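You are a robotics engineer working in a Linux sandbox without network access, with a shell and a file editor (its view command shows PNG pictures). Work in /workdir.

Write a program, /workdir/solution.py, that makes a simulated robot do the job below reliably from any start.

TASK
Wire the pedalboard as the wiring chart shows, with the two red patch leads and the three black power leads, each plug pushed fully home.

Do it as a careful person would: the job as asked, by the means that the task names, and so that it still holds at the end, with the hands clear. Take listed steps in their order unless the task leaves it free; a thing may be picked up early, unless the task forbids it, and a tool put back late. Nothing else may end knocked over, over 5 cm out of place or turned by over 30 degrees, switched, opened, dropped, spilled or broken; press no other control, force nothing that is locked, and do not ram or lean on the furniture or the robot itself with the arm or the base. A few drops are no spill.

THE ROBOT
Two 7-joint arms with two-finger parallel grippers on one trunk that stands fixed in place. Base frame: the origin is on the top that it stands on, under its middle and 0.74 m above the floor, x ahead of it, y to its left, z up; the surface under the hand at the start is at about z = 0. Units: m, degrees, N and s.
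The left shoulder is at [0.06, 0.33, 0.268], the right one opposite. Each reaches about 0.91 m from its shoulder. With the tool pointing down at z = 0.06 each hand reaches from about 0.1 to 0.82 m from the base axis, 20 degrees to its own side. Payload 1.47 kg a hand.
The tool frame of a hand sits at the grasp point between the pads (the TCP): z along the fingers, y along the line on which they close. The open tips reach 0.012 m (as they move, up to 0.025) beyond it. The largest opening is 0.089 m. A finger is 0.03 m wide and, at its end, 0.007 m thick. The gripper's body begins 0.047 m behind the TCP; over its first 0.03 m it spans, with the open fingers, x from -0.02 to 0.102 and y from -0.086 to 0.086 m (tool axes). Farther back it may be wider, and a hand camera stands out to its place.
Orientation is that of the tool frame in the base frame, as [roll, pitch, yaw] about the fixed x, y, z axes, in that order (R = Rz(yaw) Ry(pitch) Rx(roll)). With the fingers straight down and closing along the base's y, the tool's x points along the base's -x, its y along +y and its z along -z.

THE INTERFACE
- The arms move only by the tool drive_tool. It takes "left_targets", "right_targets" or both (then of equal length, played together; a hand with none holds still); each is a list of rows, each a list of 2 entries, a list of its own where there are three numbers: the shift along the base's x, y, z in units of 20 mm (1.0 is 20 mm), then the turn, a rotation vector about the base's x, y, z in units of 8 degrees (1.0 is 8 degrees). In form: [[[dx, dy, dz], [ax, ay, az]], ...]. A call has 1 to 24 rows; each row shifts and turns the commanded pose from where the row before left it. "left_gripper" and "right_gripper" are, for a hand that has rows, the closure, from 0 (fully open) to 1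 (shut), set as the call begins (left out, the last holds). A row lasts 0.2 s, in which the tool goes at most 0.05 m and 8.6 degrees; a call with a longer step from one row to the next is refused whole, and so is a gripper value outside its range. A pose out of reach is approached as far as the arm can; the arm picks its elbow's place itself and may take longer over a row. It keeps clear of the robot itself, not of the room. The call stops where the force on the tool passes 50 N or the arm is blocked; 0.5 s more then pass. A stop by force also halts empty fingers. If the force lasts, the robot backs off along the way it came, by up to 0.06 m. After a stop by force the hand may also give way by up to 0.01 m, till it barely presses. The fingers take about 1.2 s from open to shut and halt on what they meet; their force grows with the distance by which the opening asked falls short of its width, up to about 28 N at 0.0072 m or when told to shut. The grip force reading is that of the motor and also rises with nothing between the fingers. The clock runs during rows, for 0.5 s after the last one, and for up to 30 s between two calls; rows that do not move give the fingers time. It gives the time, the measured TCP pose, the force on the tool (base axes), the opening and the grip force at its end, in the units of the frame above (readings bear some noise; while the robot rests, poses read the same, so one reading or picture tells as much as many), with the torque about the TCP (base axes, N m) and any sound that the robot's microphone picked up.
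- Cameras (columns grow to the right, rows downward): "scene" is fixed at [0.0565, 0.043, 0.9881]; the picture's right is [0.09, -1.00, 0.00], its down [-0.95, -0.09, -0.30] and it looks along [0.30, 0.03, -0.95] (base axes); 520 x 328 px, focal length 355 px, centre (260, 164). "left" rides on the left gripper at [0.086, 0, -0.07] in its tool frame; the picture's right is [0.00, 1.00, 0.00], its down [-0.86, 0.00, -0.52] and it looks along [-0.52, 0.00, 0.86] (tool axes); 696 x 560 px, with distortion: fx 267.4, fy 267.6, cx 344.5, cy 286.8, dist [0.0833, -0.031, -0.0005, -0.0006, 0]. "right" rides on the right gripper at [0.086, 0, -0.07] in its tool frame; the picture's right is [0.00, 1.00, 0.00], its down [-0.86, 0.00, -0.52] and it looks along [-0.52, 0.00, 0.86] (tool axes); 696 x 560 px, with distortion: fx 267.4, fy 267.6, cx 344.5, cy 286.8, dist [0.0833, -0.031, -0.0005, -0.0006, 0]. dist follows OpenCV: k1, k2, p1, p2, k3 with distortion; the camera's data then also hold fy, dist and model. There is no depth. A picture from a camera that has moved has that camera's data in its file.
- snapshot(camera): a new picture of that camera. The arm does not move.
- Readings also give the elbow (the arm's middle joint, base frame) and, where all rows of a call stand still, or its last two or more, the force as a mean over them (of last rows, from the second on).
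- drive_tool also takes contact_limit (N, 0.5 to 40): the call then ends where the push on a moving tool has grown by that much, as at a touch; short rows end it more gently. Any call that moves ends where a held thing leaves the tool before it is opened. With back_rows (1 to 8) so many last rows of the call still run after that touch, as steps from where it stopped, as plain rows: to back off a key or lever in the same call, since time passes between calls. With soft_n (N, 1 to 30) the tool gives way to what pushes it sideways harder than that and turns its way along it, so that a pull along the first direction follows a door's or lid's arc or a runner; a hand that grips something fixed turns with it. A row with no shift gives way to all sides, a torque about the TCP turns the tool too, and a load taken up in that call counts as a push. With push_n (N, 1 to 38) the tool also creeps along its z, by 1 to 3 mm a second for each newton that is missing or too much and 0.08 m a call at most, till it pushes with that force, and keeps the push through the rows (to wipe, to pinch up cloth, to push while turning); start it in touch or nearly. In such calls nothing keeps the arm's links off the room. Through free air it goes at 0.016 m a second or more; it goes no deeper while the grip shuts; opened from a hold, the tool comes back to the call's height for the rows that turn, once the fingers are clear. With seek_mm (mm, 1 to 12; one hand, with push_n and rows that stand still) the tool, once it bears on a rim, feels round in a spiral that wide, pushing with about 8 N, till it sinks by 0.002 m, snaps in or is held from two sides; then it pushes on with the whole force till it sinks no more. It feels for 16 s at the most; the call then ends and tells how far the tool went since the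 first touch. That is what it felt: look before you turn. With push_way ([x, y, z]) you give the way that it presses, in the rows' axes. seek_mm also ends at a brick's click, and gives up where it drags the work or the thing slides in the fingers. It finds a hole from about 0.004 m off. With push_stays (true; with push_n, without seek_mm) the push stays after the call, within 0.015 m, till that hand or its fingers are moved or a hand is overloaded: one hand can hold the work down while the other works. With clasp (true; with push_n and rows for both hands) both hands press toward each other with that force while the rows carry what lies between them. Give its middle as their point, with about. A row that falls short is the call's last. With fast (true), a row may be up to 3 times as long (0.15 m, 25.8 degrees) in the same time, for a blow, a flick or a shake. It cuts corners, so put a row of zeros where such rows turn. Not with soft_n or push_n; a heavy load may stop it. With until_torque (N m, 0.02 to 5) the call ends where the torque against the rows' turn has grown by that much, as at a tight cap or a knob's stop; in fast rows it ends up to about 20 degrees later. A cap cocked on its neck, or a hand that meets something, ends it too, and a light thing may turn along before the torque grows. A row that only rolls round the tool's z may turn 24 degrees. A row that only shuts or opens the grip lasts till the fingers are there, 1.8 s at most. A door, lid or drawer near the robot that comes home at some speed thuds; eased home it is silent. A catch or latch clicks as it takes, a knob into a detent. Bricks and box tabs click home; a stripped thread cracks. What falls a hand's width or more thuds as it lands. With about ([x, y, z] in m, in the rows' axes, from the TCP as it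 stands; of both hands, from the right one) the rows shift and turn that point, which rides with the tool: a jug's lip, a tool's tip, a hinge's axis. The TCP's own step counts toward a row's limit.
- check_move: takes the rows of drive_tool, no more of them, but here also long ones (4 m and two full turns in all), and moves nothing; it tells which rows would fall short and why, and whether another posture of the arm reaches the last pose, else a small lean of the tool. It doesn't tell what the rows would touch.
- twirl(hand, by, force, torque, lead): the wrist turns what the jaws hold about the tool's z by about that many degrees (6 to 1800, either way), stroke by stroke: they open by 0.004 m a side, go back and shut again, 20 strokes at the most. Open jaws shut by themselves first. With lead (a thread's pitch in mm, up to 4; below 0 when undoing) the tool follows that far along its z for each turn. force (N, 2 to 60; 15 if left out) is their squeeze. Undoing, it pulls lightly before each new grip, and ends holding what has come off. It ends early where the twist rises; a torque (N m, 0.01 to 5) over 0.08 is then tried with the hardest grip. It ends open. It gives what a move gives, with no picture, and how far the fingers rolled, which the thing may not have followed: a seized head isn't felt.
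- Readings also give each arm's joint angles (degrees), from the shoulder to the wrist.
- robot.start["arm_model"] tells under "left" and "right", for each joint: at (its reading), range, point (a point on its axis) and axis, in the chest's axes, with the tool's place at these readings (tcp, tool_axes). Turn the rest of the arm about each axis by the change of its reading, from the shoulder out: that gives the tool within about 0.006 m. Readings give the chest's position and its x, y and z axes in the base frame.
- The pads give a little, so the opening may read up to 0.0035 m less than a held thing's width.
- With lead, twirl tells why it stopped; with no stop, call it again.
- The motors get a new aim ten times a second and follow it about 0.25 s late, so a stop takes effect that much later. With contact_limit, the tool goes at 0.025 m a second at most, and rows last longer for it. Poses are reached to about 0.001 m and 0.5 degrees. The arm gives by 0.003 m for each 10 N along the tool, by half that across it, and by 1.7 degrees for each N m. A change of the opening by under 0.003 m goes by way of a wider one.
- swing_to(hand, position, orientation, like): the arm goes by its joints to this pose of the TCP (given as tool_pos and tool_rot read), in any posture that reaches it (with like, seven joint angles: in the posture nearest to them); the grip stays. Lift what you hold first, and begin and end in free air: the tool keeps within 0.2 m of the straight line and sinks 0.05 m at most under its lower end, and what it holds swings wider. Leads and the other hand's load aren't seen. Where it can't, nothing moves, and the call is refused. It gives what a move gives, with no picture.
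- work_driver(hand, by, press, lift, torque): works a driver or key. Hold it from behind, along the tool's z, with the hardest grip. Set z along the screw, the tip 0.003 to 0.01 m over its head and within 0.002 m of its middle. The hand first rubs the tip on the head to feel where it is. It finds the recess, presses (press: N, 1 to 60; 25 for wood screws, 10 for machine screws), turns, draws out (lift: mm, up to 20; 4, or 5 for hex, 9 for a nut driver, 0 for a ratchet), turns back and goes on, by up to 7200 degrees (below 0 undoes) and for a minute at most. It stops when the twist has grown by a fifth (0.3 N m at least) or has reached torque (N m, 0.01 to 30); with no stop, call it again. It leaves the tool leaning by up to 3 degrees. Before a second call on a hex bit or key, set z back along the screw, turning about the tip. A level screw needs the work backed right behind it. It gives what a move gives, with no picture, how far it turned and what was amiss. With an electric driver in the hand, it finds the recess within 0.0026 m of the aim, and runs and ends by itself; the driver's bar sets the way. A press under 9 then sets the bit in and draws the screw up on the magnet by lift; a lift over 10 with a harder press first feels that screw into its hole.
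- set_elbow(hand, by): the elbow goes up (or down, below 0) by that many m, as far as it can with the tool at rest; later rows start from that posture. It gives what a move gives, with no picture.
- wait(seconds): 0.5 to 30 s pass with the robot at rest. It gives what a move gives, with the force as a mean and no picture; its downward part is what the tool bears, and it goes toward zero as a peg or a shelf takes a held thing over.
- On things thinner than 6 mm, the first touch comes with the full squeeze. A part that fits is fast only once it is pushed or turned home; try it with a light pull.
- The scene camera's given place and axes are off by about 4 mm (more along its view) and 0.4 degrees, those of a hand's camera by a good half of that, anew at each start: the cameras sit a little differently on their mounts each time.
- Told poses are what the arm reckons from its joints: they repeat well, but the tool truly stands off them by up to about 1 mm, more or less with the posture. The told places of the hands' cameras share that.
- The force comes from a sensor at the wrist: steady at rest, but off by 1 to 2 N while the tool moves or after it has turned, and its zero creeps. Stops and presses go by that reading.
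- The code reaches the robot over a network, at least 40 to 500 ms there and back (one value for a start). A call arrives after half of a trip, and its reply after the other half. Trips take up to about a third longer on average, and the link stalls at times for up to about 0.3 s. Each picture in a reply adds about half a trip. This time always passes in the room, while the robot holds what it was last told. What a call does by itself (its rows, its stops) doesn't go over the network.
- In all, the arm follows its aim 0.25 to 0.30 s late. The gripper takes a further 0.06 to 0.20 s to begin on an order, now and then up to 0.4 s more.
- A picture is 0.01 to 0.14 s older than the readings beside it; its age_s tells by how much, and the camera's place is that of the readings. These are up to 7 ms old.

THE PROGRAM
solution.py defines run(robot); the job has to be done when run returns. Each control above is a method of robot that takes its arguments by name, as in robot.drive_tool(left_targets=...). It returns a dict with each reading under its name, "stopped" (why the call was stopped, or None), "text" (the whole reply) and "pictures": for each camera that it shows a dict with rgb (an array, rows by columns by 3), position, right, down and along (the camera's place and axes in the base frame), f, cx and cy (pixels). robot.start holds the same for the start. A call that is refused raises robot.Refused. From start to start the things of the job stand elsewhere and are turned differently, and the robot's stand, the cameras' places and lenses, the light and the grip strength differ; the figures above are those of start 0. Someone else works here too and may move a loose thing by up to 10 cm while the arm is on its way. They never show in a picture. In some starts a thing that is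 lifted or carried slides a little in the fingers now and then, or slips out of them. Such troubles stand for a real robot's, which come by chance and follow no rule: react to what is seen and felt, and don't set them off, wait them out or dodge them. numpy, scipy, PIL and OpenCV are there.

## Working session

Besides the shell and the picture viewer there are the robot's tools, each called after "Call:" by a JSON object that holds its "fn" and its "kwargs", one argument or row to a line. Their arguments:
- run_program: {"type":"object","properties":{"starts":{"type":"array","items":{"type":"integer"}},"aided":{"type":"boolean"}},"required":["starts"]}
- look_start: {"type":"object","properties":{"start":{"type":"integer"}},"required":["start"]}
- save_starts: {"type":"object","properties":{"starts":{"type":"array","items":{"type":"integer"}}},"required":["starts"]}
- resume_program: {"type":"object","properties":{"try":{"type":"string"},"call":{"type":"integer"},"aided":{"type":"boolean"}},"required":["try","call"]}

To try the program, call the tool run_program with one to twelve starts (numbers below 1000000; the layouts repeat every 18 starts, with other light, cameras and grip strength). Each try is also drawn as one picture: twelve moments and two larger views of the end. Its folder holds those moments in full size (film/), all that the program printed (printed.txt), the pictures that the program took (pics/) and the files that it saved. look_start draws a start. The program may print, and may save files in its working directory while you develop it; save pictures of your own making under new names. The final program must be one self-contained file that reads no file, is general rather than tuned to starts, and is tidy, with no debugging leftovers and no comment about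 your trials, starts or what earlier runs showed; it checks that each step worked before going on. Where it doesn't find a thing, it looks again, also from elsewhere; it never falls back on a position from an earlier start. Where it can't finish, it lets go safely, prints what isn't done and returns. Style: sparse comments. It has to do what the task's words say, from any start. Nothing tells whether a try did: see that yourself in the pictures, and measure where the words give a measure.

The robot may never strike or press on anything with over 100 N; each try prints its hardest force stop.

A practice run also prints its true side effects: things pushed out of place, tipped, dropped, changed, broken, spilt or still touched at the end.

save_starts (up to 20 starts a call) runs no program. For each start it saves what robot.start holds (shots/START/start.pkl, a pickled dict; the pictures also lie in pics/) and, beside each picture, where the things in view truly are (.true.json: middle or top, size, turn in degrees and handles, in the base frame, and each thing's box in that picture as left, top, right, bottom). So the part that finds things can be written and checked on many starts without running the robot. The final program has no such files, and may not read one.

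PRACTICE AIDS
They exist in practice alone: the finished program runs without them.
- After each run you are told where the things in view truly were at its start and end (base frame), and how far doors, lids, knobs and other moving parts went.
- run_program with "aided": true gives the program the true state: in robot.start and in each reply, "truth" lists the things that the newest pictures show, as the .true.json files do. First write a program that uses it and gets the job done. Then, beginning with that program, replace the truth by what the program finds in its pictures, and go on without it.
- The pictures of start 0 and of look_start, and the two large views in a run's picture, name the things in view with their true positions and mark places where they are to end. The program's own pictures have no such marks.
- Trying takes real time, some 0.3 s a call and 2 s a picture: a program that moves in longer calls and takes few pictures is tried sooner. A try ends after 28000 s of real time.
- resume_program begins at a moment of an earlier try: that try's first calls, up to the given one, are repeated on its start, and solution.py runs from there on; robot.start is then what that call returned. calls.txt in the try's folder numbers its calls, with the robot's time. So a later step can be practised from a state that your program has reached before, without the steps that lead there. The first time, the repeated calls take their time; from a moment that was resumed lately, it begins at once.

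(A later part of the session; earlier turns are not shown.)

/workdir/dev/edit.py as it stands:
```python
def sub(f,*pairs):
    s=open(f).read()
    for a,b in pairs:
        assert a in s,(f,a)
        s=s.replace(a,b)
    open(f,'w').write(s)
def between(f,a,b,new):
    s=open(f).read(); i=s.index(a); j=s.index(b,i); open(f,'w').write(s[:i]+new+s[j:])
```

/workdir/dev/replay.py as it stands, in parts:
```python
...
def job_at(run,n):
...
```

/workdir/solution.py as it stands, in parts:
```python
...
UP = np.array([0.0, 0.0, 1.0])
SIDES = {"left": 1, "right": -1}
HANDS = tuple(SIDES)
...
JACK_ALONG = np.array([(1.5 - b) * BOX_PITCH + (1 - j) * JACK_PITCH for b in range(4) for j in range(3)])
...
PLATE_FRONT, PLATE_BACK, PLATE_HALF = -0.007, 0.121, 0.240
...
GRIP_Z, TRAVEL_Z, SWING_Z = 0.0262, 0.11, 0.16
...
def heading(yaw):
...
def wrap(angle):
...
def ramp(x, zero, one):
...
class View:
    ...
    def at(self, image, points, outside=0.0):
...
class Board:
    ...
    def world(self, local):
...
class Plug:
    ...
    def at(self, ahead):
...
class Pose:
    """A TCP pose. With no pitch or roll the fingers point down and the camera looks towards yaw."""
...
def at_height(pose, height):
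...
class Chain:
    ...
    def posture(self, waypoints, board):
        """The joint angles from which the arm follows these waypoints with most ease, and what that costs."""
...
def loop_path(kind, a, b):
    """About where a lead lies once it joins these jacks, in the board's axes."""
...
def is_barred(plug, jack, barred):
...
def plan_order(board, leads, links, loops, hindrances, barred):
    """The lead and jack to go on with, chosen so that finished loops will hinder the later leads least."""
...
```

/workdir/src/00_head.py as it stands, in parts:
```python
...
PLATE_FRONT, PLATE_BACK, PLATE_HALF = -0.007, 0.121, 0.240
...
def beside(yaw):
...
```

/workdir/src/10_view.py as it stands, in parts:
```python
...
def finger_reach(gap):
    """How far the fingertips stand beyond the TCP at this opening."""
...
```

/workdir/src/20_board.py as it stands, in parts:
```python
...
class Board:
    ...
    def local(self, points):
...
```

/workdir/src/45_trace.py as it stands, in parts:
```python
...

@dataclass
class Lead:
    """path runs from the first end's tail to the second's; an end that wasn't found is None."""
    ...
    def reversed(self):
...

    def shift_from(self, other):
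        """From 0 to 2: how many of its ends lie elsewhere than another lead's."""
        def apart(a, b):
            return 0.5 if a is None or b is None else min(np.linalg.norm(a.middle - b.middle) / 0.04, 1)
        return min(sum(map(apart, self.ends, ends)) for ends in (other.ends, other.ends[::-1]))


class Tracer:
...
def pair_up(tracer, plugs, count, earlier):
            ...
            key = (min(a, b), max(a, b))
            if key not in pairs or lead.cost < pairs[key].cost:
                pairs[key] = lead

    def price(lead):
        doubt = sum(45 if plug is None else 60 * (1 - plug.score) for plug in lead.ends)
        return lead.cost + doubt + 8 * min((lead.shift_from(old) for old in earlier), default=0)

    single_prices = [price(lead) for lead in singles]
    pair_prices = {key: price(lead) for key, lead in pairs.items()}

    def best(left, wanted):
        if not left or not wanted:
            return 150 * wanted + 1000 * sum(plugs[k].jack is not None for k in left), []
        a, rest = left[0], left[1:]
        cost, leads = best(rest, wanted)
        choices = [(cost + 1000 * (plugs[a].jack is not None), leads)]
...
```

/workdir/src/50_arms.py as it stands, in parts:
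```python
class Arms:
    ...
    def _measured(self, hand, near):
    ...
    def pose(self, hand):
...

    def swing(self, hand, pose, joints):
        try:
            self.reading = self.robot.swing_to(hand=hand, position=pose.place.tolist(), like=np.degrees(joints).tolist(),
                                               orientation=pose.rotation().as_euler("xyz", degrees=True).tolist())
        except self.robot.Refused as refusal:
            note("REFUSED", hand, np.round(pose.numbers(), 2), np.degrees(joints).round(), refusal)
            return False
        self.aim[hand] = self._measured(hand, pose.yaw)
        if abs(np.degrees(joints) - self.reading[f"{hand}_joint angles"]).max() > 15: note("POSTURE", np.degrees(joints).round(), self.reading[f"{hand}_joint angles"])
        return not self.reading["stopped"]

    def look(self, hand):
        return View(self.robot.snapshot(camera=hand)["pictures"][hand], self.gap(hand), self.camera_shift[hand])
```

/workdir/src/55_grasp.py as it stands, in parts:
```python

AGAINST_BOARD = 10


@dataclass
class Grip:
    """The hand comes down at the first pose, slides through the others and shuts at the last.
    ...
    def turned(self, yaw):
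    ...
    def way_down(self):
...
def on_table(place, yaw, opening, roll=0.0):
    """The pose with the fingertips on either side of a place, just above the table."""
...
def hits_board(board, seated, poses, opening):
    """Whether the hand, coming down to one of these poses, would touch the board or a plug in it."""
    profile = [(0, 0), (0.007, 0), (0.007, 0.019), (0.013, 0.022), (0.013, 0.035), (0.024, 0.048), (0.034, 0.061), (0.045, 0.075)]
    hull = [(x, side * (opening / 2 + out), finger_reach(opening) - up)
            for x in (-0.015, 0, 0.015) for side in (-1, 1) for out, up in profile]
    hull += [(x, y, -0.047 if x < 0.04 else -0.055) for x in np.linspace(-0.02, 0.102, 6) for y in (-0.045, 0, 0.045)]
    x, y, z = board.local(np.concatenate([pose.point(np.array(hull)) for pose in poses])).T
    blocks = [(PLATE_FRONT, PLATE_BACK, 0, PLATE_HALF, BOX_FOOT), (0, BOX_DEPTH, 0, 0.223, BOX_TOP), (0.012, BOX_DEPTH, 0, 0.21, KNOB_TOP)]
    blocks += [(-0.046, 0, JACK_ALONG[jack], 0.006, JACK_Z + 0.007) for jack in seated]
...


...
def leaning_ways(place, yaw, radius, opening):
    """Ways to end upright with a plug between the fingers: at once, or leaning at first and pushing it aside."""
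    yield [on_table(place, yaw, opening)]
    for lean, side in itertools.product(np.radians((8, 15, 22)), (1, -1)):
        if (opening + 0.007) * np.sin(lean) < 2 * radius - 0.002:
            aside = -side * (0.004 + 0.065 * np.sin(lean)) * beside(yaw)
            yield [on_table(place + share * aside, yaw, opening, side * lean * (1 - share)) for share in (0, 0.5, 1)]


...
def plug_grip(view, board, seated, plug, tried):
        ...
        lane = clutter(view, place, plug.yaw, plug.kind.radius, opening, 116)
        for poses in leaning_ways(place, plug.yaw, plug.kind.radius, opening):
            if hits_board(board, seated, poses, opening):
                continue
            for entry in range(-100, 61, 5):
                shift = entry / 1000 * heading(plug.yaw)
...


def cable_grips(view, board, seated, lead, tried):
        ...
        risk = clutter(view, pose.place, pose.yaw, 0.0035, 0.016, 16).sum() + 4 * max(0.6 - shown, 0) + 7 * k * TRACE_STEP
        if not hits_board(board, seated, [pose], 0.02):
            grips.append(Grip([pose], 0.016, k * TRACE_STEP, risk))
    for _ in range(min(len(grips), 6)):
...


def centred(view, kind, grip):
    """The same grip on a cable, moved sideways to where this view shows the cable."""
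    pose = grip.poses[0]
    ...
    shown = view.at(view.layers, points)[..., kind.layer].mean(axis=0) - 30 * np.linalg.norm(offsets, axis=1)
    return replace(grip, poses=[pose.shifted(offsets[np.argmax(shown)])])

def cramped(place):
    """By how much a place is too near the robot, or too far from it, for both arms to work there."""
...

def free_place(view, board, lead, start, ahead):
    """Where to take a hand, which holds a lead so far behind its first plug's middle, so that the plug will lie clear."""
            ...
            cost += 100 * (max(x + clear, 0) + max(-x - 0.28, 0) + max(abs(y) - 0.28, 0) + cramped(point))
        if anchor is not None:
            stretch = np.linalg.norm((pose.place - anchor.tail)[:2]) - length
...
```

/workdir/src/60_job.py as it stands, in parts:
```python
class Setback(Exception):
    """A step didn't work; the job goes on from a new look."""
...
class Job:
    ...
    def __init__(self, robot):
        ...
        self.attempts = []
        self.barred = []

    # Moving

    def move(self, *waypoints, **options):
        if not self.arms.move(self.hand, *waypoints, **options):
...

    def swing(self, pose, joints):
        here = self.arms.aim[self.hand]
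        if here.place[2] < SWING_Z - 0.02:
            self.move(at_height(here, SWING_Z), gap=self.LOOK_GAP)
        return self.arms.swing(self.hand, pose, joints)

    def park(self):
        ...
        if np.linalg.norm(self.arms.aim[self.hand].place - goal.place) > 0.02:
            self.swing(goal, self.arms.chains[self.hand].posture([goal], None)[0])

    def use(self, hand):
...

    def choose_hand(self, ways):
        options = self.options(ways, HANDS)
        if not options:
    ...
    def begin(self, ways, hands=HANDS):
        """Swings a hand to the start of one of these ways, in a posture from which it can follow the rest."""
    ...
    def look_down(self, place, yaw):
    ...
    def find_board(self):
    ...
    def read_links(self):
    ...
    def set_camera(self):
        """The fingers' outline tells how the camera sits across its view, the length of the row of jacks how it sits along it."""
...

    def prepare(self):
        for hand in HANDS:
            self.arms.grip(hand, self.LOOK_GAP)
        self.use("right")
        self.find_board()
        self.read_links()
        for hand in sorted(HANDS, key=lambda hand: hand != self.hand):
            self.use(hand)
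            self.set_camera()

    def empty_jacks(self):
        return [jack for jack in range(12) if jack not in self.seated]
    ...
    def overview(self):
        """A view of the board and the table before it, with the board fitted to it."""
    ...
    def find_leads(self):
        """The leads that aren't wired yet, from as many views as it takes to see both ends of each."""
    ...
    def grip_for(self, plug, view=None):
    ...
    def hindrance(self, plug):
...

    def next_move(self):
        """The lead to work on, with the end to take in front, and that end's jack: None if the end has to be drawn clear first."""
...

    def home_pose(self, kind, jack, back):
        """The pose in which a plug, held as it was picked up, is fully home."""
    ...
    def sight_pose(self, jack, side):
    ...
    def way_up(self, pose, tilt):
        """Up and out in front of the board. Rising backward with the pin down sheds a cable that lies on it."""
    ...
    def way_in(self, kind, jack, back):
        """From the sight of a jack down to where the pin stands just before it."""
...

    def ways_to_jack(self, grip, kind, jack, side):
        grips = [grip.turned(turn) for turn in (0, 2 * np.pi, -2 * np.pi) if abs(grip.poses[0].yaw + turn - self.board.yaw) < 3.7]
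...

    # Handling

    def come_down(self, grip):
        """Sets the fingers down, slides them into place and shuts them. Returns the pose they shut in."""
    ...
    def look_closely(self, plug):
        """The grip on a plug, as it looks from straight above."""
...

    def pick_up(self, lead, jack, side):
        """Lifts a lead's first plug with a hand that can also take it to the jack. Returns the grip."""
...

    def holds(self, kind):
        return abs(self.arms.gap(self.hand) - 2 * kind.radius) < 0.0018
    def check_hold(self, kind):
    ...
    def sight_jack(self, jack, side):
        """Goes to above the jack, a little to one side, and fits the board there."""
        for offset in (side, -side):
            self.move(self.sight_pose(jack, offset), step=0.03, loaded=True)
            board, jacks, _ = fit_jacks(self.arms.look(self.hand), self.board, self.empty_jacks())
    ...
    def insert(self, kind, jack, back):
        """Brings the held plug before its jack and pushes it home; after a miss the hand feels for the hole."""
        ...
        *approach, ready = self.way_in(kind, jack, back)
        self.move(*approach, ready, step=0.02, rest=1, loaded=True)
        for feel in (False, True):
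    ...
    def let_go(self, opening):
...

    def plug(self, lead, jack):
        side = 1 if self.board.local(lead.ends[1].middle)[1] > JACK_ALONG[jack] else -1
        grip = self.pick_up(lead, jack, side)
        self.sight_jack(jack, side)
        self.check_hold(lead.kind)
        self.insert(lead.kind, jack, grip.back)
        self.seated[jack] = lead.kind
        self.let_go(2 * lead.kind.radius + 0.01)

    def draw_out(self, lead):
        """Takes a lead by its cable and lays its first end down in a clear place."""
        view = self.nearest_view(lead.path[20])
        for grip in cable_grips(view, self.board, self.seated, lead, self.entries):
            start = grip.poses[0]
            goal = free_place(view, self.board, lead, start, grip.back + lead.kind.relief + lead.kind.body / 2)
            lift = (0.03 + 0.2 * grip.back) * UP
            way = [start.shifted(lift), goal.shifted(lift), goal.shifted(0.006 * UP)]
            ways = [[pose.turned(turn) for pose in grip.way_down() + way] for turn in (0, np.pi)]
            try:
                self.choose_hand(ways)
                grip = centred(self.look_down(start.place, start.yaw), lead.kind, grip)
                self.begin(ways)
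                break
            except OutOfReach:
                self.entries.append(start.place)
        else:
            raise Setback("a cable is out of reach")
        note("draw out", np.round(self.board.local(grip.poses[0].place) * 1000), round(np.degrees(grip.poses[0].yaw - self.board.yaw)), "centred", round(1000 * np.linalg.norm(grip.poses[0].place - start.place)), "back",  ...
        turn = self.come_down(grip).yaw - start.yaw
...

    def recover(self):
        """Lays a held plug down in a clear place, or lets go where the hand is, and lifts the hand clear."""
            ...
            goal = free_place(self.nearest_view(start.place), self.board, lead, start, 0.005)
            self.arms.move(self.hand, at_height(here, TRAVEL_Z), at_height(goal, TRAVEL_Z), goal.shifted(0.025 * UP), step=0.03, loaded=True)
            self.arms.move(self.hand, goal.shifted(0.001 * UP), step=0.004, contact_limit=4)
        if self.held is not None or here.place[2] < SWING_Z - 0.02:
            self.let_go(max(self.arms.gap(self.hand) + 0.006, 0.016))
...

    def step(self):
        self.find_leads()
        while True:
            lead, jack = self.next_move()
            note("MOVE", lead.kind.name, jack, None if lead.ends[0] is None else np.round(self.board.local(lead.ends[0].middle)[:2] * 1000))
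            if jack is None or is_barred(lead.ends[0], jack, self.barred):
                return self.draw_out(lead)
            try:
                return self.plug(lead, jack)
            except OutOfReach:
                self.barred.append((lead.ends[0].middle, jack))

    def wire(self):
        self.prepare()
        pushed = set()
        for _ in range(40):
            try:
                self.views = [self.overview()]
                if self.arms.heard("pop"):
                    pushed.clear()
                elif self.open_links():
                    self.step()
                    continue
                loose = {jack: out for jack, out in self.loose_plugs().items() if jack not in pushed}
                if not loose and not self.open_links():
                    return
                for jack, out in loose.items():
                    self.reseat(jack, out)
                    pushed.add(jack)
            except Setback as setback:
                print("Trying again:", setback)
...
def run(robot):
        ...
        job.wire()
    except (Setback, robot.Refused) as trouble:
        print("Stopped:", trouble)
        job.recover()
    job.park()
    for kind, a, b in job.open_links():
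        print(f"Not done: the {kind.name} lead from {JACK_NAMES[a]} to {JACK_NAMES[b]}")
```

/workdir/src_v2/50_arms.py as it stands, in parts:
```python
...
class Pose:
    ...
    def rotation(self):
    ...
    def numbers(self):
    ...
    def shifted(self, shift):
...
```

```bash
cd /workdir && grep -h REFUSED runs/0*/log.txt | cut -c1-150 | sort | uniq -c | sort -rn | head
```

```text
      2 REFUSED right [ 0.23 -0.31  0.52 -0.5   0.    0.  ] [   7.  -42.    0.  100.    0.  122. -145.] it found no way there; nothing moved
      1 REFUSED right [ 0.42 -0.03  0.36  1.57  1.08  0.  ] [ 18. -19.   0. 132.  69.  64.  76.] it found no way there; nothing moved
      1 REFUSED right [ 0.37 -0.01  0.18  0.02  0.26 -0.01] [  47.   -8.    3.  136.  -16.   43. -120.] it found no way there; nothing moved
      1 REFUSED left [ 0.28  0.04  0.14  0.25 -0.35  0.  ] [  44.   -6.   -0.  138.   20.   60. -133.] it found no way there; nothing moved
      1 REFUSED left [ 0.28  0.03  0.14  0.   -0.35  0.  ] [  46.   -1.    1.  132.   16.   64. -142.] it found no way there; nothing moved
      1 REFUSED left [ 0.28  0.01  0.14 -0.25 -0.35  0.  ] [  49.    3.    1.  127.   12.   67. -151.] it found no way there; nothing moved
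```

```bash
cd /workdir && rm -rf src_v3 && cp -r src src_v3 && cat > /tmp/e.py <<'E'
exec(open('dev/edit.py').read())
f='src/50_arms.py'
between(f,'    def swing(self','    def look(self','''    def swing(self, hand, pose, joints):
        """The robot's search for a way may fail by chance, so it is asked several times."""
        for _ in range(4):
            try:
                self.reading = self.robot.swing_to(hand=hand, position=pose.place.tolist(), like=np.degrees(joints).tolist(),
                                                   orientation=pose.rotation().as_euler("xyz", degrees=True).tolist())
            except self.robot.Refused as refusal:
                note("REFUSED", hand, np.round(pose.numbers(), 2), np.degrees(joints).round(), refusal)
                continue
            self.aim[hand] = self._measured(hand, pose.yaw)
            if abs(np.degrees(joints) - self.reading[f"{hand}_joint angles"]).max() > 15: note("POSTURE", np.degrees(joints).round(), self.reading[f"{hand}_joint angles"])
            return not self.reading["stopped"]
        return False

''')
f='src/55_grasp.py'
between(f,'    profile = [','    x, y, z = board.local(np.concatenate','''    hull = [(x, side * (opening / 2 + out), finger_reach(opening) - up)
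            for x in (-0.015, -0.005, 0.005, 0.015) for side in (-1, 1) for out, up in FINGER_OUTLINE]
    hull += [(x, y, -0.049) for x in (-0.03, 0, 0.03) for y in np.linspace(-0.055, 0.055, 5)]
    hull += [(x, y, -0.06) for x in (0.075, 0.1) for y in (-0.02, 0.02)]
''')
sub(f,('AGAINST_BOARD = 10\n','''AGAINST_BOARD = 10
# A finger and its links: how far they stand out from its pad, and how high above its tip.
FINGER_OUTLINE = np.array([(0, 0), (7, 0), (7, 9), (13, 9), (13, 20), (13, 30), (13, 41), (20, 49), (28, 57),
                           (35, 59.5), (42, 62), (49, 64), (52, 68), (49, 76)]) / 1000
'''),
('''    for lean, side in itertools.product(np.radians((8, 15, 22)), (1, -1)):
        if (opening + 0.007) * np.sin(lean) < 2 * radius - 0.002:
            aside = -side * (0.004 + 0.065 * np.sin(lean)) * beside(yaw)
            yield [on_table(place + share * aside, yaw, opening, side * lean * (1 - share)) for share in (0, 0.5, 1)]
''','''    for lean, aside, side in itertools.product(np.radians((6, 11, 16, 22)), (0.008, 0.017, 0.028, 0.04), (1, -1)):
        if (opening + 0.007) * np.sin(lean) < 2 * radius - 0.002 and aside < 0.012 + 0.12 * lean:
            yield [on_table(place - share * side * aside * beside(yaw), yaw, opening, side * lean * (1 - share))
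                   for share in np.linspace(0, 1, 4)]
'''),
('''        for poses in leaning_ways(place, plug.yaw, plug.kind.radius, opening):
            if hits_board(board, seated, poses, opening):
                continue
''','''        ways = leaning_ways(place, plug.yaw, plug.kind.radius, opening)
        for poses in itertools.islice((way for way in ways if not hits_board(board, seated, way, opening)), 2):
'''),
('''        if not hits_board(board, seated, [pose], 0.02):
''','''        if shown > 0.3 and board.local(pose.place)[0] < PLATE_BACK and not hits_board(board, seated, [pose], 0.02):
'''),
('''    """The same grip on a cable, moved sideways to where this view shows the cable."""''','''    """The same grip on a cable, moved sideways to where this view shows the cable. None if it shows none."""'''),
('''    return replace(grip, poses=[pose.shifted(offsets[np.argmax(shown)])])''','''    return replace(grip, poses=[pose.shifted(offsets[np.argmax(shown)])]) if shown.max() > 0.15 else None'''))
f='src/45_trace.py'
sub(f,('''    def shift_from(self''','''    def seated_at(self):
        return next((end.jack for end in self.ends if end is not None and end.jack is not None), None)

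    def shift_from(self'''),
('''    single_prices = [price(lead) for lead in singles]
''','''    def finds_mate(k):
        return any(k in key and lead.cost < singles[k].cost + 10 for key, lead in pairs.items())

    single_prices = [price(lead) + 50 * finds_mate(k) for k, lead in enumerate(singles)]
'''))
E
python /tmp/e.py && cat > /tmp/a.py <<'E'
exec(open('/workdir/dev/replay.py').read())
note=lambda *a:None
import glob
for r,ns in (('012_start51',(30,51,71)),('012_start37',(30,49)),('012_start47',(30,59,73))):
    for n in ns:
        J=job_at('runs/'+r,n); t=time.time(); J.find_leads(); t1=time.time()
        out=[]
        for l in J.leads:
            s=l.kind.name[0]+'%d'%l.cost
            for e in l.ends:
                if e is None: s+=' None'; continue
                if e.jack is not None: s+=' j%d'%e.jack; continue
                g=J.grip_for(e); s+=' (%d,%d k%.1f'%(*(J.board.local(e.middle)[:2]*1000),g.risk)+(' r%d a%d)'%(np.degrees(g.poses[0].roll),1000*abs((g.poses[-1].place-g.poses[0].place)@beside(e.yaw))) if g.poses and g.poses[0].roll else ')')
            out.append(s)
        print(r,n,'%.1fs %.1fs'%(t1-t,time.time()-t1),' | '.join(out))
E
python /tmp/a.py
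```

```text
012_start51 30 10.5s 0.4s r3 (-161,188 k0.0) (-210,-274 k0.0) | r4 (-42,270 k0.0) (-85,-196 k0.0) | b4 (-224,-178 k0.0) (-220,194 k0.0) | b23 (-118,238 k0.0) (-138,-134 k0.0) | b32 (-43,-189 k0.2 r11 a23) None
012_start51 51 10.2s 0.3s r3 (-161,188 k0.0) (-212,-274 k0.0) | r2 (-85,-195 k0.0) (-42,270 k0.0) | b3 (-228,-187 k0.0) (-116,153 k0.2) | b3 (-118,238 k0.0) (-139,-133 k0.0) | b12 (-43,-189 k0.2 r6 a14) None
012_start51 71 8.1s 0.1s r4 (-212,-269 k0.0) (-159,188 k0.0) | r5 (-86,-190 k0.0) None | b2 (-115,156 k0.2) (-228,-183 k0.0) | b2 (-139,-130 k0.0) None
012_start37 30 4.4s 0.4s r3 (-120,294 k0.0) (-177,-165 k0.0) | r2 (-67,201 k0.0) (-129,-254 k0.0) | b2 (-234,-120 k0.0) (-232,247 k0.0) | b11 (-111,120 k0.0) (-79,-239 k0.0) | b23 (23,-289 k0.0) (-53,74 k1.0 r-6 a14)
012_start37 49 12.7s 0.4s r2 (-64,175 k0.1) (-65,-286 k0.0) | r3 (-125,-204 k0.0) (-129,261 k0.0) | b7 (-97,89 k0.0) (-17,-266 k0.0) | b2 (-188,-169 k0.0) (-235,201 k0.0) | b33 (-15,0 k10.0) None
012_start47 30 4.4s 0.6s r2 (-232,277 k0.0) (-182,-186 k0.1) | r3 (-143,-294 k0.0) (-98,168 k0.0) | b5 (-177,-271 k0.0) (-228,94 k0.1) | b10 (-51,49 k0.7 r-6 a14) (-34,-321 k0.0) | b11 (-28,224 k0.4 r-16 a32) (-58,-148 k0.2 r6 a5)
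012_start47 59 4.6s 0.5s r2 (-230,276 k0.0) (-182,-186 k0.1) | r4 (-144,-294 k0.0) (-97,167 k0.0) | b16 j10 (-50,65 k0.6 r-6 a14) | b9 (-178,-272 k0.0) (-227,94 k0.1) | b20 (-28,220 k0.4 r-16 a32) (-59,-147 k0.1 r6 a5)
012_start47 73 4.5s 0.4s r3 (-183,-186 k0.2) (-233,278 k0.0) | r3 (-99,169 k0.0) (-144,-294 k0.0) | b9 j10 (-48,73 k0.5 r-6 a14) | b5 (-229,95 k0.1) (-177,-272 k0.0) | b12 (-60,-153 k0.2) (-29,216 k0.4 r-16 a32)
```

```bash
cd /workdir && cat > /tmp/e.py <<'E'
exec(open('dev/edit.py').read())
f='src/45_trace.py'
sub(f,('@dataclass\nclass Lead','@dataclass(eq=False)\nclass Lead'))
f='src/55_grasp.py'
between(f,'def free_place(','        if anchor is not None:','''def crowding(view, board, middle, yaw):
    """How ill a place suits a plug: for what lies there, and for being near the board or hard to reach."""
    along, across = np.meshgrid(np.linspace(-0.03, 0.03, 31), np.linspace(-0.028, 0.028, 29))
    points = middle * [1, 1, 0] + along[..., None] * heading(yaw) + across[..., None] * beside(yaw)
    return 25 * view.at(view.layers, points, 0.3)[..., 2].mean() + out_of_bounds(board, middle, 0.09)


def out_of_bounds(board, place, clearance):
    x, y, _ = board.local(place)
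    return 100 * (max(x + clearance, 0) + max(-x - 0.28, 0) + max(abs(y) - 0.28, 0) + cramped(place))


def free_side(view, board, side):
    """A clear place for a plug at one side of the table, pointing outward."""
    yaw = board.yaw + side * np.pi / 2
    places = [board.world([x, side * y, GRIP_Z]) for y in (0.28, 0.25, 0.22) for x in np.linspace(-0.1, -0.24, 8)]
    return Pose(min(places, key=lambda place: crowding(view, board, place, yaw) - 10 * abs(board.local(place)[1])), yaw)


def free_place(view, board, lead, start, ahead):
    """Where to take a hand, which holds a lead so far behind its first plug's middle, so that the plug will lie clear."""
    anchor = lead.ends[1]
    length = lead.kind.cable - ahead + lead.kind.body / 2
    stiff = ramp(ahead, 0.13, 0.05)
    old = start.place + ahead * heading(start.yaw) if ahead < 0.03 else lead.path[0]
    places = []
    for way, distance, turn in itertools.product(np.arange(0, 6.28, 0.393), (0.02, 0.05, 0.08, 0.11, 0.15, 0.2), (0, -0.6, 0.6)):
        pose = Pose(start.place + distance * heading(way), start.yaw + turn)
        trail = stiff * heading(pose.yaw) + (1 - stiff) * (old - pose.place) / np.linalg.norm(old - pose.place)
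        yaw = np.arctan2(trail[1], trail[0])
        middle = pose.place + ahead * heading(yaw)
        cost = crowding(view, board, middle, yaw) + out_of_bounds(board, pose.place, 0.075) + 5 * distance + 0.3 * abs(turn)
        if ahead > 0.03:
            cost += 20 * max(heading(way) @ heading(start.yaw) - 0.3 * stiff, 0) + 2 * (np.linalg.norm((middle - old)[:2]) < 0.04)
''')
f='src/60_job.py'
sub(f,('''        self.barred = []
''','''        self.barred = []
        self.unset = list(HANDS)
        self.snags = 0
        self.clearings = 0
'''),
('''    def swing(self, pose, joints):''','''    def carry(self, *waypoints, rest=0):
        """Moves a held lead, stopping if it catches. After each catch a little more pull is allowed."""
        if not self.arms.move(self.hand, *waypoints, step=0.02, rest=rest, loaded=True, contact_limit=min(6 + 2 * self.snags, 14)):
            self.snags += 1
            raise Setback(f"the lead caught or slipped: {self.arms.reading['stopped']}")

    def swing(self, pose, joints):'''),
('''            self.move(at_height(here, SWING_Z), gap=self.LOOK_GAP)
''','''            self.arms.move(self.hand, at_height(here, SWING_Z), gap=self.LOOK_GAP)
'''),
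('''            self.swing(goal, self.arms.chains[self.hand].posture([goal], None)[0])
''','''            if not self.swing(goal, self.arms.chains[self.hand].posture([goal], None)[0]):
                self.arms.move(self.hand, Pose(goal.place, self.arms.aim[self.hand].yaw))
'''),
('''    def choose_hand(self, ways):
        options = self.options(ways, HANDS)''','''    def choose_hand(self, ways, hands=HANDS):
        options = self.options(ways, hands)'''),
('''            self.move(self.sight_pose(jack, offset), step=0.03, loaded=True)''','''            self.carry(self.sight_pose(jack, offset))'''),
('''        self.move(*approach, ready, step=0.02, rest=1, loaded=True)''','''        self.carry(*approach, ready, rest=1)'''))
between(f,'    def prepare(self):','    def empty_jacks','''    def prepare(self):
        """Does what is left to do of reading the chart and setting the cameras."""
        if not self.links:
            self.find_board()
            self.read_links()
        for hand in sorted(self.unset, key=lambda hand: hand != self.hand):
            self.use(hand)
            self.set_camera()
            self.unset.remove(hand)

''')
between(f,'    def next_move(self):','    def home_pose','''    def is_hindered(self, plug):
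        return self.hindrance(plug) >= AGAINST_BOARD

    def under_board(self, lead):
        """Which points of a loose lead's cable lie under the board. Once a lead has caught, its very edge counts too."""
        x, y, _ = self.board.local(lead.path).T
        margin = 0.008 if self.snags else -0.003
        on_table = all(end is not None and end.jack is None for end in lead.ends)
        return (x > PLATE_FRONT - margin) & (abs(y) < PLATE_HALF + margin) & on_table

    def next_plug(self, leads):
        """The lead to go on with, with the end to take in front, and that end's jack."""
        for lead in leads:
            taken = lead.seated_at()
            if taken is not None:
                mate = next(a + b - taken for _, a, b in self.links if taken in (a, b))
                return lead if lead.ends[0].jack is None else lead.reversed(), mate
        untouched = [(kind, a, b) for kind, a, b in self.links if a not in self.seated and b not in self.seated]
        loops = [loop_path(*link) for link in self.links if link not in untouched]
        hindrances = [np.mean([min(self.hindrance(end), 1.5) for end in lead.ends]) for lead in leads]
        note("hindrances", np.round(hindrances, 2).tolist())
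        return plan_order(self.board, leads, untouched, loops, hindrances, self.barred)

''')
between(f,'    def ways_to_jack','    # Handling','''    def way_free(self, pose):
        """Low over the table, away from the board and outward, with the plug turned to trail its cable."""
        yaw = self.board.yaw + np.sign(self.board.local(pose.place)[1]) * 2.7
        return [pose.shifted(0.008 * UP + distance * heading(yaw)).turned(share * wrap(yaw - pose.yaw))
                for distance, share in ((0, 0), (0.045, 1), (0.12, 1))]

    def ways_on(self, grip, onward, pinned):
        """The whole ways down to a plug, up with it and onward, for each sense in which the hand may turn."""
        ways = []
        for turn in (0, 2 * np.pi, -2 * np.pi):
            way = grip.turned(turn).way_down()
            if abs(way[0].yaw - onward[0].yaw) < 3.7:
                way += self.way_free(way[-1]) if pinned else []
                ways.append(way + self.way_up(way[-1], grip.tilt) + onward)
        return ways

''')
between(f,'    def pick_up(self','    def holds(','''    def pick_up(self, lead, onward, pinned=False):
        """Lifts a lead's first plug with a hand that can also take it onward. Returns the grip."""
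        plug = lead.ends[0]
        hands = [hand for hand, side in SIDES.items() if not pinned or side * self.board.local(plug.middle)[1] >= 0]
        self.choose_hand(self.ways_on(self.grip_for(plug), onward, pinned), hands)
        self.attempts.append(plug.middle)
        grip = self.look_closely(plug)
        self.begin(self.ways_on(grip, onward, pinned), hands)
        pose = self.come_down(grip)
        self.check_hold(plug.kind)
        self.held = lead, pose
        if pinned:
            pose = self.work_free(pose)
        self.carry(*self.way_up(pose, grip.tilt))
        self.check_hold(plug.kind)
        return grip

    def work_free(self, pose):
        """The other hand braces the board while this one pulls a cable out from under it. Returns where it ends."""
        puller, board, way = self.hand, self.board, self.way_free(pose)
        along = board.local(pose.place)[1] - 0.2 * SIDES[puller]
        brace = Pose(board.world([-0.021, along, 0.075]), board.yaw)
        self.hand = next(hand for hand in HANDS if hand != puller)
        try:
            self.begin([[at_height(brace, SWING_Z), brace]], [self.hand])
            self.move(brace, gap=0.012, contact_limit=5)
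            self.arms.move(self.hand, brace, rest=8, push_n=12, push_way=heading(board.yaw).tolist(), push_stays=True, loaded=True)
            freed = self.arms.move(puller, *way, step=0.005, loaded=True, contact_limit=30)
            self.arms.move(self.hand, brace.shifted(-0.01 * heading(board.yaw)), step=0.01)
        finally:
            self.use(puller)
        if not freed:
            raise Setback("the cable is still caught under the board")
        return way[-1]

''')
between(f,'    def plug(self, lead, jack):','    def draw_out(','''    def plug(self, lead, jack):
        kind = lead.kind
        side = 1 if self.board.local(lead.ends[1].middle)[1] > JACK_ALONG[jack] else -1
        grip = self.pick_up(lead, [self.sight_pose(jack, side), *self.way_in(kind, jack, 0.024), self.home_pose(kind, jack, 0.01)])
        self.sight_jack(jack, side)
        self.check_hold(kind)
        self.insert(kind, jack, grip.back)
        self.seated[jack] = kind
        self.snags = self.clearings = 0
        self.let_go(2 * kind.radius + 0.01)

    def lay_out(self, lead):
        """Lifts a whole lead by its first plug, which draws the other into the open, and lays it out straight."""
        goal = free_side(self.views[0], self.board, 1 if np.sin(lead.ends[0].yaw - self.board.yaw) > 0 else -1)
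        onward = [Pose(self.board.world([-0.2, 0, lead.kind.cable + 0.02]), goal.yaw), goal.shifted(0.03 * UP)]
        note("lay out", np.round(self.board.local(lead.ends[0].middle)[:2] * 1000), "to", np.round(self.board.local(goal.place)[:2] * 1000), self.under_board(lead).sum())
        self.pick_up(lead, onward, self.under_board(lead).any())
        self.carry(*onward)
        self.arms.move(self.hand, goal.shifted(0.001 * UP), step=0.005, contact_limit=4)
        self.let_go(2 * lead.kind.radius + 0.01)

''')
sub(f,('''                grip = centred(self.look_down(start.place, start.yaw), lead.kind, grip)
                self.begin(ways)
                break
            except OutOfReach:
                self.entries.append(start.place)
''','''                grip = centred(self.look_down(start.place, start.yaw), lead.kind, grip)
                if grip is not None:
                    self.begin(ways)
                    break
            except OutOfReach:
                pass
            self.entries.append(start.place)
'''),
('''raise Setback("a cable is out of reach")''','''raise Setback("a cable offers no grip")'''),
('''    def recover(self):''','''    def clear(self, lead):
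        """Gets a lead whose end is hidden, hemmed in or pinned out into the open: by its better plug, or else by its cable."""
        self.clearings += 1
        better, worse = sorted((lead, lead.reversed()), key=lambda way: (self.is_hindered(way.ends[0]), np.argmax(self.under_board(way))))
        if lead.seated_at() is None and not self.is_hindered(better.ends[0]) and self.clearings % 3:
            try:
                return self.lay_out(better)
            except OutOfReach:
                pass
        self.draw_out(worse)

    def recover(self):'''),
('''            self.arms.move(self.hand, at_height(here, TRAVEL_Z), at_height(goal, TRAVEL_Z), goal.shifted(0.025 * UP), step=0.03, loaded=True)
            self.arms.move(self.hand, goal.shifted(0.001 * UP), step=0.004, contact_limit=4)
''','''            for limit in (6, 12):
                height = np.clip(self.arms.aim[self.hand].place[2], 0.08, 0.2)
                way = [at_height(self.arms.aim[self.hand], height), at_height(goal, height), goal.shifted(0.02 * UP)]
                if self.arms.move(self.hand, *way, step=0.02, contact_limit=limit, loaded=True):
                    self.arms.move(self.hand, goal.shifted(0.001 * UP), step=0.005, contact_limit=4)
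                    break
'''))
between(f,'    def step(self):','                self.views = [self.overview()]','''    def step(self):
        """Puts one plug in. A lead that can't be taken as it lies is cleared first, unless that has failed too often."""
        self.find_leads()
        if not self.leads:
            raise Setback("no lead was found")
        stuck = [lead for lead in self.leads if any(map(self.is_hindered, lead.ends)) or self.under_board(lead).any()]
        ready = [lead for lead in self.leads if lead not in stuck]
        if stuck and (not ready or (self.clearings < 4 and all(lead.seated_at() is None for lead in ready))):
            lead = stuck[self.clearings // 3 % len(stuck)]
            note("MOVE", lead.kind.name, None, [None if e is None else np.round(self.board.local(e.middle)[:2] * 1000).tolist() for e in lead.ends])
            return self.clear(lead)
        while True:
            lead, jack = self.next_plug(ready)
            note("MOVE", lead.kind.name, jack, np.round(self.board.local(lead.ends[0].middle)[:2] * 1000))
            if is_barred(lead.ends[0], jack, self.barred):
                return self.draw_out(lead)
            try:
                return self.plug(lead, jack)
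            except OutOfReach:
                self.barred.append((lead.ends[0].middle, jack))

    def wire(self):
        for hand in HANDS:
            self.arms.grip(hand, self.LOOK_GAP)
        self.use("right")
        pushed = set()
        for _ in range(45):
            try:
                self.prepare()
''')
sub(f,('''    except (Setback, robot.Refused) as trouble:
        print("Stopped:", trouble)
''','''    except robot.Refused as refusal:
        print("Stopped:", refusal)
'''),
('''    job.park()
''','''    job.park()
    if not job.links:
        print("Not done: the wiring chart wasn't read, so no lead is wired")
'''))
E
python /tmp/e.py && sh dev/build.sh && python -m pyflakes solution.py 2>/dev/null | head
```

```text
(no output)
```

Call:
{"fn": "run_program", "kwargs": {
  "starts": [55,69,60,65],
  "aided": true
}}

```text
start 55: the program ran to its end; ended at 1399 s after 775 calls; force stops 0; side effects: none; picture: runs/020_start55/film.png
truly, at the start (base frame, m): red patch lead middle [0.349, -0.003, 0.004]; patch plug middle [0.341, 0.237, 0.007], turned 11.0 degrees; patch plug middle [0.325, -0.244, 0.007], turned 176.0 degrees; red patch lead middle [0.275, 0.081, 0.003]; patch plug middle [0.281, 0.323, 0.007], turned 12.0 degrees; patch plug middle [0.268, -0.16, 0.007], turned 159.0 degrees; black power lead middle [0.427, -0.076, 0.002]; power plug middle [0.369, 0.101, 0.005], turned 18.0 degrees; power plug middle [0.482, -0.255, 0.005], turned -162.0 degrees; black power lead middle [0.327, -0.037, 0.002]; power plug middle [0.306, 0.143, 0.005], turned 166.0 degrees; power plug middle [0.374, -0.217, 0.005], turned 5.0 degrees; black power lead middle [0.187, 0.074, 0.002]; power plug middle [0.171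, 0.26, 0.005], turned -175.0 degrees; power plug middle [0.205, -0.112, 0.005], turned 6.0 degrees; wiring chart middle [0.661, 0.02, 0.191], turned -90.0 degrees
truly, at the end (base frame, m): red patch lead middle [0.315, -0.042, 0.019]; patch plug middle [0.4, 0.117, 0.034], turned -82.0 degrees; patch plug middle [0.439, -0.176, 0.034], turned -85.0 degrees; red patch lead middle [0.301, 0.021, 0.018]; patch plug middle [0.394, 0.165, 0.034], turned -78.0 degrees; patch plug middle [0.43, -0.11, 0.034], turned -85.0 degrees; black power lead middle [0.332, 0.011, 0.023]; power plug middle [0.408, -0.062, 0.033], turned 98.0 degrees; power plug middle [0.394, 0.083, 0.035], turned 97.0 degrees; black power lead middle [0.323, 0.063, 0.02]; power plug middle [0.379, 0.196, 0.034], turned -79.0 degrees; power plug middle [0.405, 0.002, 0.034], turned -96.0 degrees; black power lead middle [0.32, -0.077, 0.017]; power plug middle [0.409, -0.03, 0.033], turned 66.0 degrees; power plug middle [0.422, -0.144, 0.034], turned 103.0 degrees
Trying again: a finger came down on something
Trying again: a finger came down on something
Trying again: a finger came down on something
Trying again: a finger came down on something
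Trying again: the plug isn't held
Trying again: the lead caught or slipped: stopped in row 3 (left hand): the force on the tool changed by as much as was asked; the commanded pose now lies on the row's line, as far along as the tool got
Trying again: the jack ECHO DC wasn't seen
Trying again: a finger came down on something
Trying again: a finger came down on something
Trying again: a finger came down on something
Trying again: a finger came down on something
Trying again: a finger came down on something
Trying again: the jack SUPPLY 18 V wasn't seen
Trying again: the jack SUPPLY 18 V wasn't seen

start 69: the program ran to its end; ended at 745 s after 401 calls; force stops 0; side effects: none; picture: runs/020_start69/film.png
truly, at the start (base frame, m): red patch lead middle [0.361, 0.051, 0.003]; patch plug middle [0.387, 0.292, 0.007], turned 174.0 degrees; patch plug middle [0.339, -0.189, 0.007], turned -5.0 degrees; red patch lead middle [0.241, -0.027, 0.003]; patch plug middle [0.268, 0.213, 0.007], turned 4.0 degrees; patch plug middle [0.212, -0.268, 0.007], turned 159.0 degrees; black power lead middle [0.386, 0.0, 0.023]; power plug middle [0.477, 0.13, 0.069], turned 119.0 degrees; power plug middle [0.381, -0.175, 0.005], turned 3.0 degrees; black power lead middle [0.298, 0.067, 0.002]; power plug middle [0.31, 0.254, 0.005], turned 176.0 degrees; power plug middle [0.287, -0.119, 0.005], turned -3.0 degrees; black power lead middle [0.201, 0.024, 0.002]; power plug middle [0.207, 0.21, 0.005], turned 178.0 degrees; power plug middle [0.199, -0.163, 0.005], turned -1.0 degrees; pedalboard middle [0.485, 0.013, 0.039], turned -91.0 degrees
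truly, at the end (base frame, m): red patch lead middle [0.316, 0.015, 0.016]; patch plug middle [0.427, 0.151, 0.034], turned -58.0 degrees; patch plug middle [0.429, -0.127, 0.034], turned -91.0 degrees; red patch lead middle [0.32, -0.043, 0.019]; patch plug middle [0.427, 0.102, 0.034], turned 84.0 degrees; patch plug middle [0.429, -0.192, 0.034], turned -92.0 degrees; black power lead middle [0.324, -0.006, 0.018]; power plug middle [0.417, 0.069, 0.034], turned 90.0 degrees; power plug middle [0.418, -0.078, 0.034], turned 90.0 degrees; black power lead middle [0.328, 0.082, 0.02]; power plug middle [0.416, 0.184, 0.034], turned -85.0 degrees; power plug middle [0.418, -0.012, 0.034], turned -105.0 degrees; black power lead middle [0.32, -0.107, 0.021]; power plug middle [0.418, -0.045, 0.034], turned -87.0 degrees; power plug middle [0.419, -0.16, 0.034], turned 92.0 degrees

start 60: the program ran to its end; ended at 753 s after 490 calls; force stops 0; side effects: none; picture: runs/020_start60/film.png
truly, at the start (base frame, m): red patch lead middle [0.38, -0.109, 0.003]; patch plug middle [0.328, 0.127, 0.007], turned 23.0 degrees; patch plug middle [0.432, -0.345, 0.007], turned -176.0 degrees; red patch lead middle [0.285, 0.057, 0.003]; patch plug middle [0.294, 0.299, 0.007], turned 8.0 degrees; patch plug middle [0.274, -0.185, 0.007], turned 163.0 degrees; black power lead middle [0.399, 0.02, 0.003]; power plug middle [0.395, 0.206, 0.005], turned 0.0 degrees; power plug middle [0.386, -0.165, 0.006], turned -168.0 degrees; black power lead middle [0.374, 0.097, 0.003]; power plug middle [0.337, 0.28, 0.005], turned -171.0 degrees; power plug middle [0.423, -0.083, 0.006], turned 9.0 degrees; black power lead middle [0.221, -0.043,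 0.002]; power plug middle [0.208, 0.143, 0.005], turned -176.0 degrees; power plug middle [0.237, -0.229, 0.005], turned 5.0 degrees; cream control knob middle [0.458, 0.378, 0.01], turned -90.0 degrees
truly, at the end (base frame, m): red patch lead middle [0.343, -0.083, 0.016]; patch plug middle [0.443, 0.074, 0.034], turned -87.0 degrees; patch plug middle [0.454, -0.221, 0.034], turned -90.0 degrees; red patch lead middle [0.335, -0.019, 0.016]; patch plug middle [0.441, 0.123, 0.034], turned -83.0 degrees; patch plug middle [0.451, -0.155, 0.034], turned -90.0 degrees; black power lead middle [0.356, 0.043, 0.017]; power plug middle [0.429, 0.155, 0.034], turned 92.0 degrees; power plug middle [0.437, -0.041, 0.034], turned 92.0 degrees; black power lead middle [0.342, -0.026, 0.017]; power plug middle [0.434, 0.041, 0.034], turned -89.0 degrees; power plug middle [0.439, -0.107, 0.034], turned -88.0 degrees; black power lead middle [0.342, -0.135, 0.02]; power plug middle [0.438, -0.073, 0.034], turned 94.0 degrees; power plug middle [0.442, -0.188, 0.034], turned -98.0 degrees
Trying again: the plug isn't held
Trying again: the plug didn't go into SUPPLY 9 V
Trying again: the lead caught or slipped: stopped in row 3 (left hand): the force on the tool changed by as much as was asked; the commanded pose now lies on the row's line, as far along as the tool got
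Trying again: the pedalboard isn't where it was

start 65: the program ran to its end; ended at 670 s after 403 calls; force stops 0; side effects: none; picture: runs/020_start65/film.png
truly, at the start (base frame, m): red patch lead middle [0.324, -0.018, 0.003]; patch plug middle [0.337, 0.224, 0.007], turned 4.0 degrees; patch plug middle [0.31, -0.259, 0.007], turned 170.0 degrees; red patch lead middle [0.234, 0.086, 0.003]; patch plug middle [0.196, 0.325, 0.007], turned 19.0 degrees; patch plug middle [0.269, -0.153, 0.007], turned 174.0 degrees; black power lead middle [0.397, 0.086, 0.002]; power plug middle [0.403, 0.272, 0.005], turned 177.0 degrees; power plug middle [0.39, -0.101, 0.005], turned -1.0 degrees; black power lead middle [0.407, -0.088, 0.003]; power plug middle [0.388, 0.098, 0.006], turned -160.0 degrees; power plug middle [0.422, -0.274, 0.005], turned 4.0 degrees; black power lead middle [0.24, -0.048, 0.002]; power plug middle [0.208, 0.136, 0.005], turned -170.0 degrees; power plug middle [0.275, -0.232, 0.005], turned 11.0 degrees; pedalboard middle [0.5, 0.053, 0.039], turned -88.0 degrees
truly, at the end (base frame, m): red patch lead middle [0.334, -0.01, 0.015]; patch plug middle [0.434, 0.14, 0.034], turned -76.0 degrees; patch plug middle [0.447, -0.155, 0.034], turned -89.0 degrees; red patch lead middle [0.327, 0.044, 0.018]; patch plug middle [0.432, 0.189, 0.034], turned -95.0 degrees; patch plug middle [0.444, -0.089, 0.034], turned 99.0 degrees; black power lead middle [0.338, 0.116, 0.017]; power plug middle [0.42, 0.222, 0.034], turned -87.0 degrees; power plug middle [0.429, 0.026, 0.034], turned -90.0 degrees; black power lead middle [0.346, 0.016, 0.025]; power plug middle [0.425, 0.107, 0.034], turned 99.0 degrees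; power plug middle [0.432, -0.04, 0.034], turned 97.0 degrees; black power lead middle [0.336, -0.07, 0.018]; power plug middle [0.43, -0.007, 0.034], turned -86.0 degrees; power plug middle [0.435, -0.122, 0.034], turned 95.0 degrees
```

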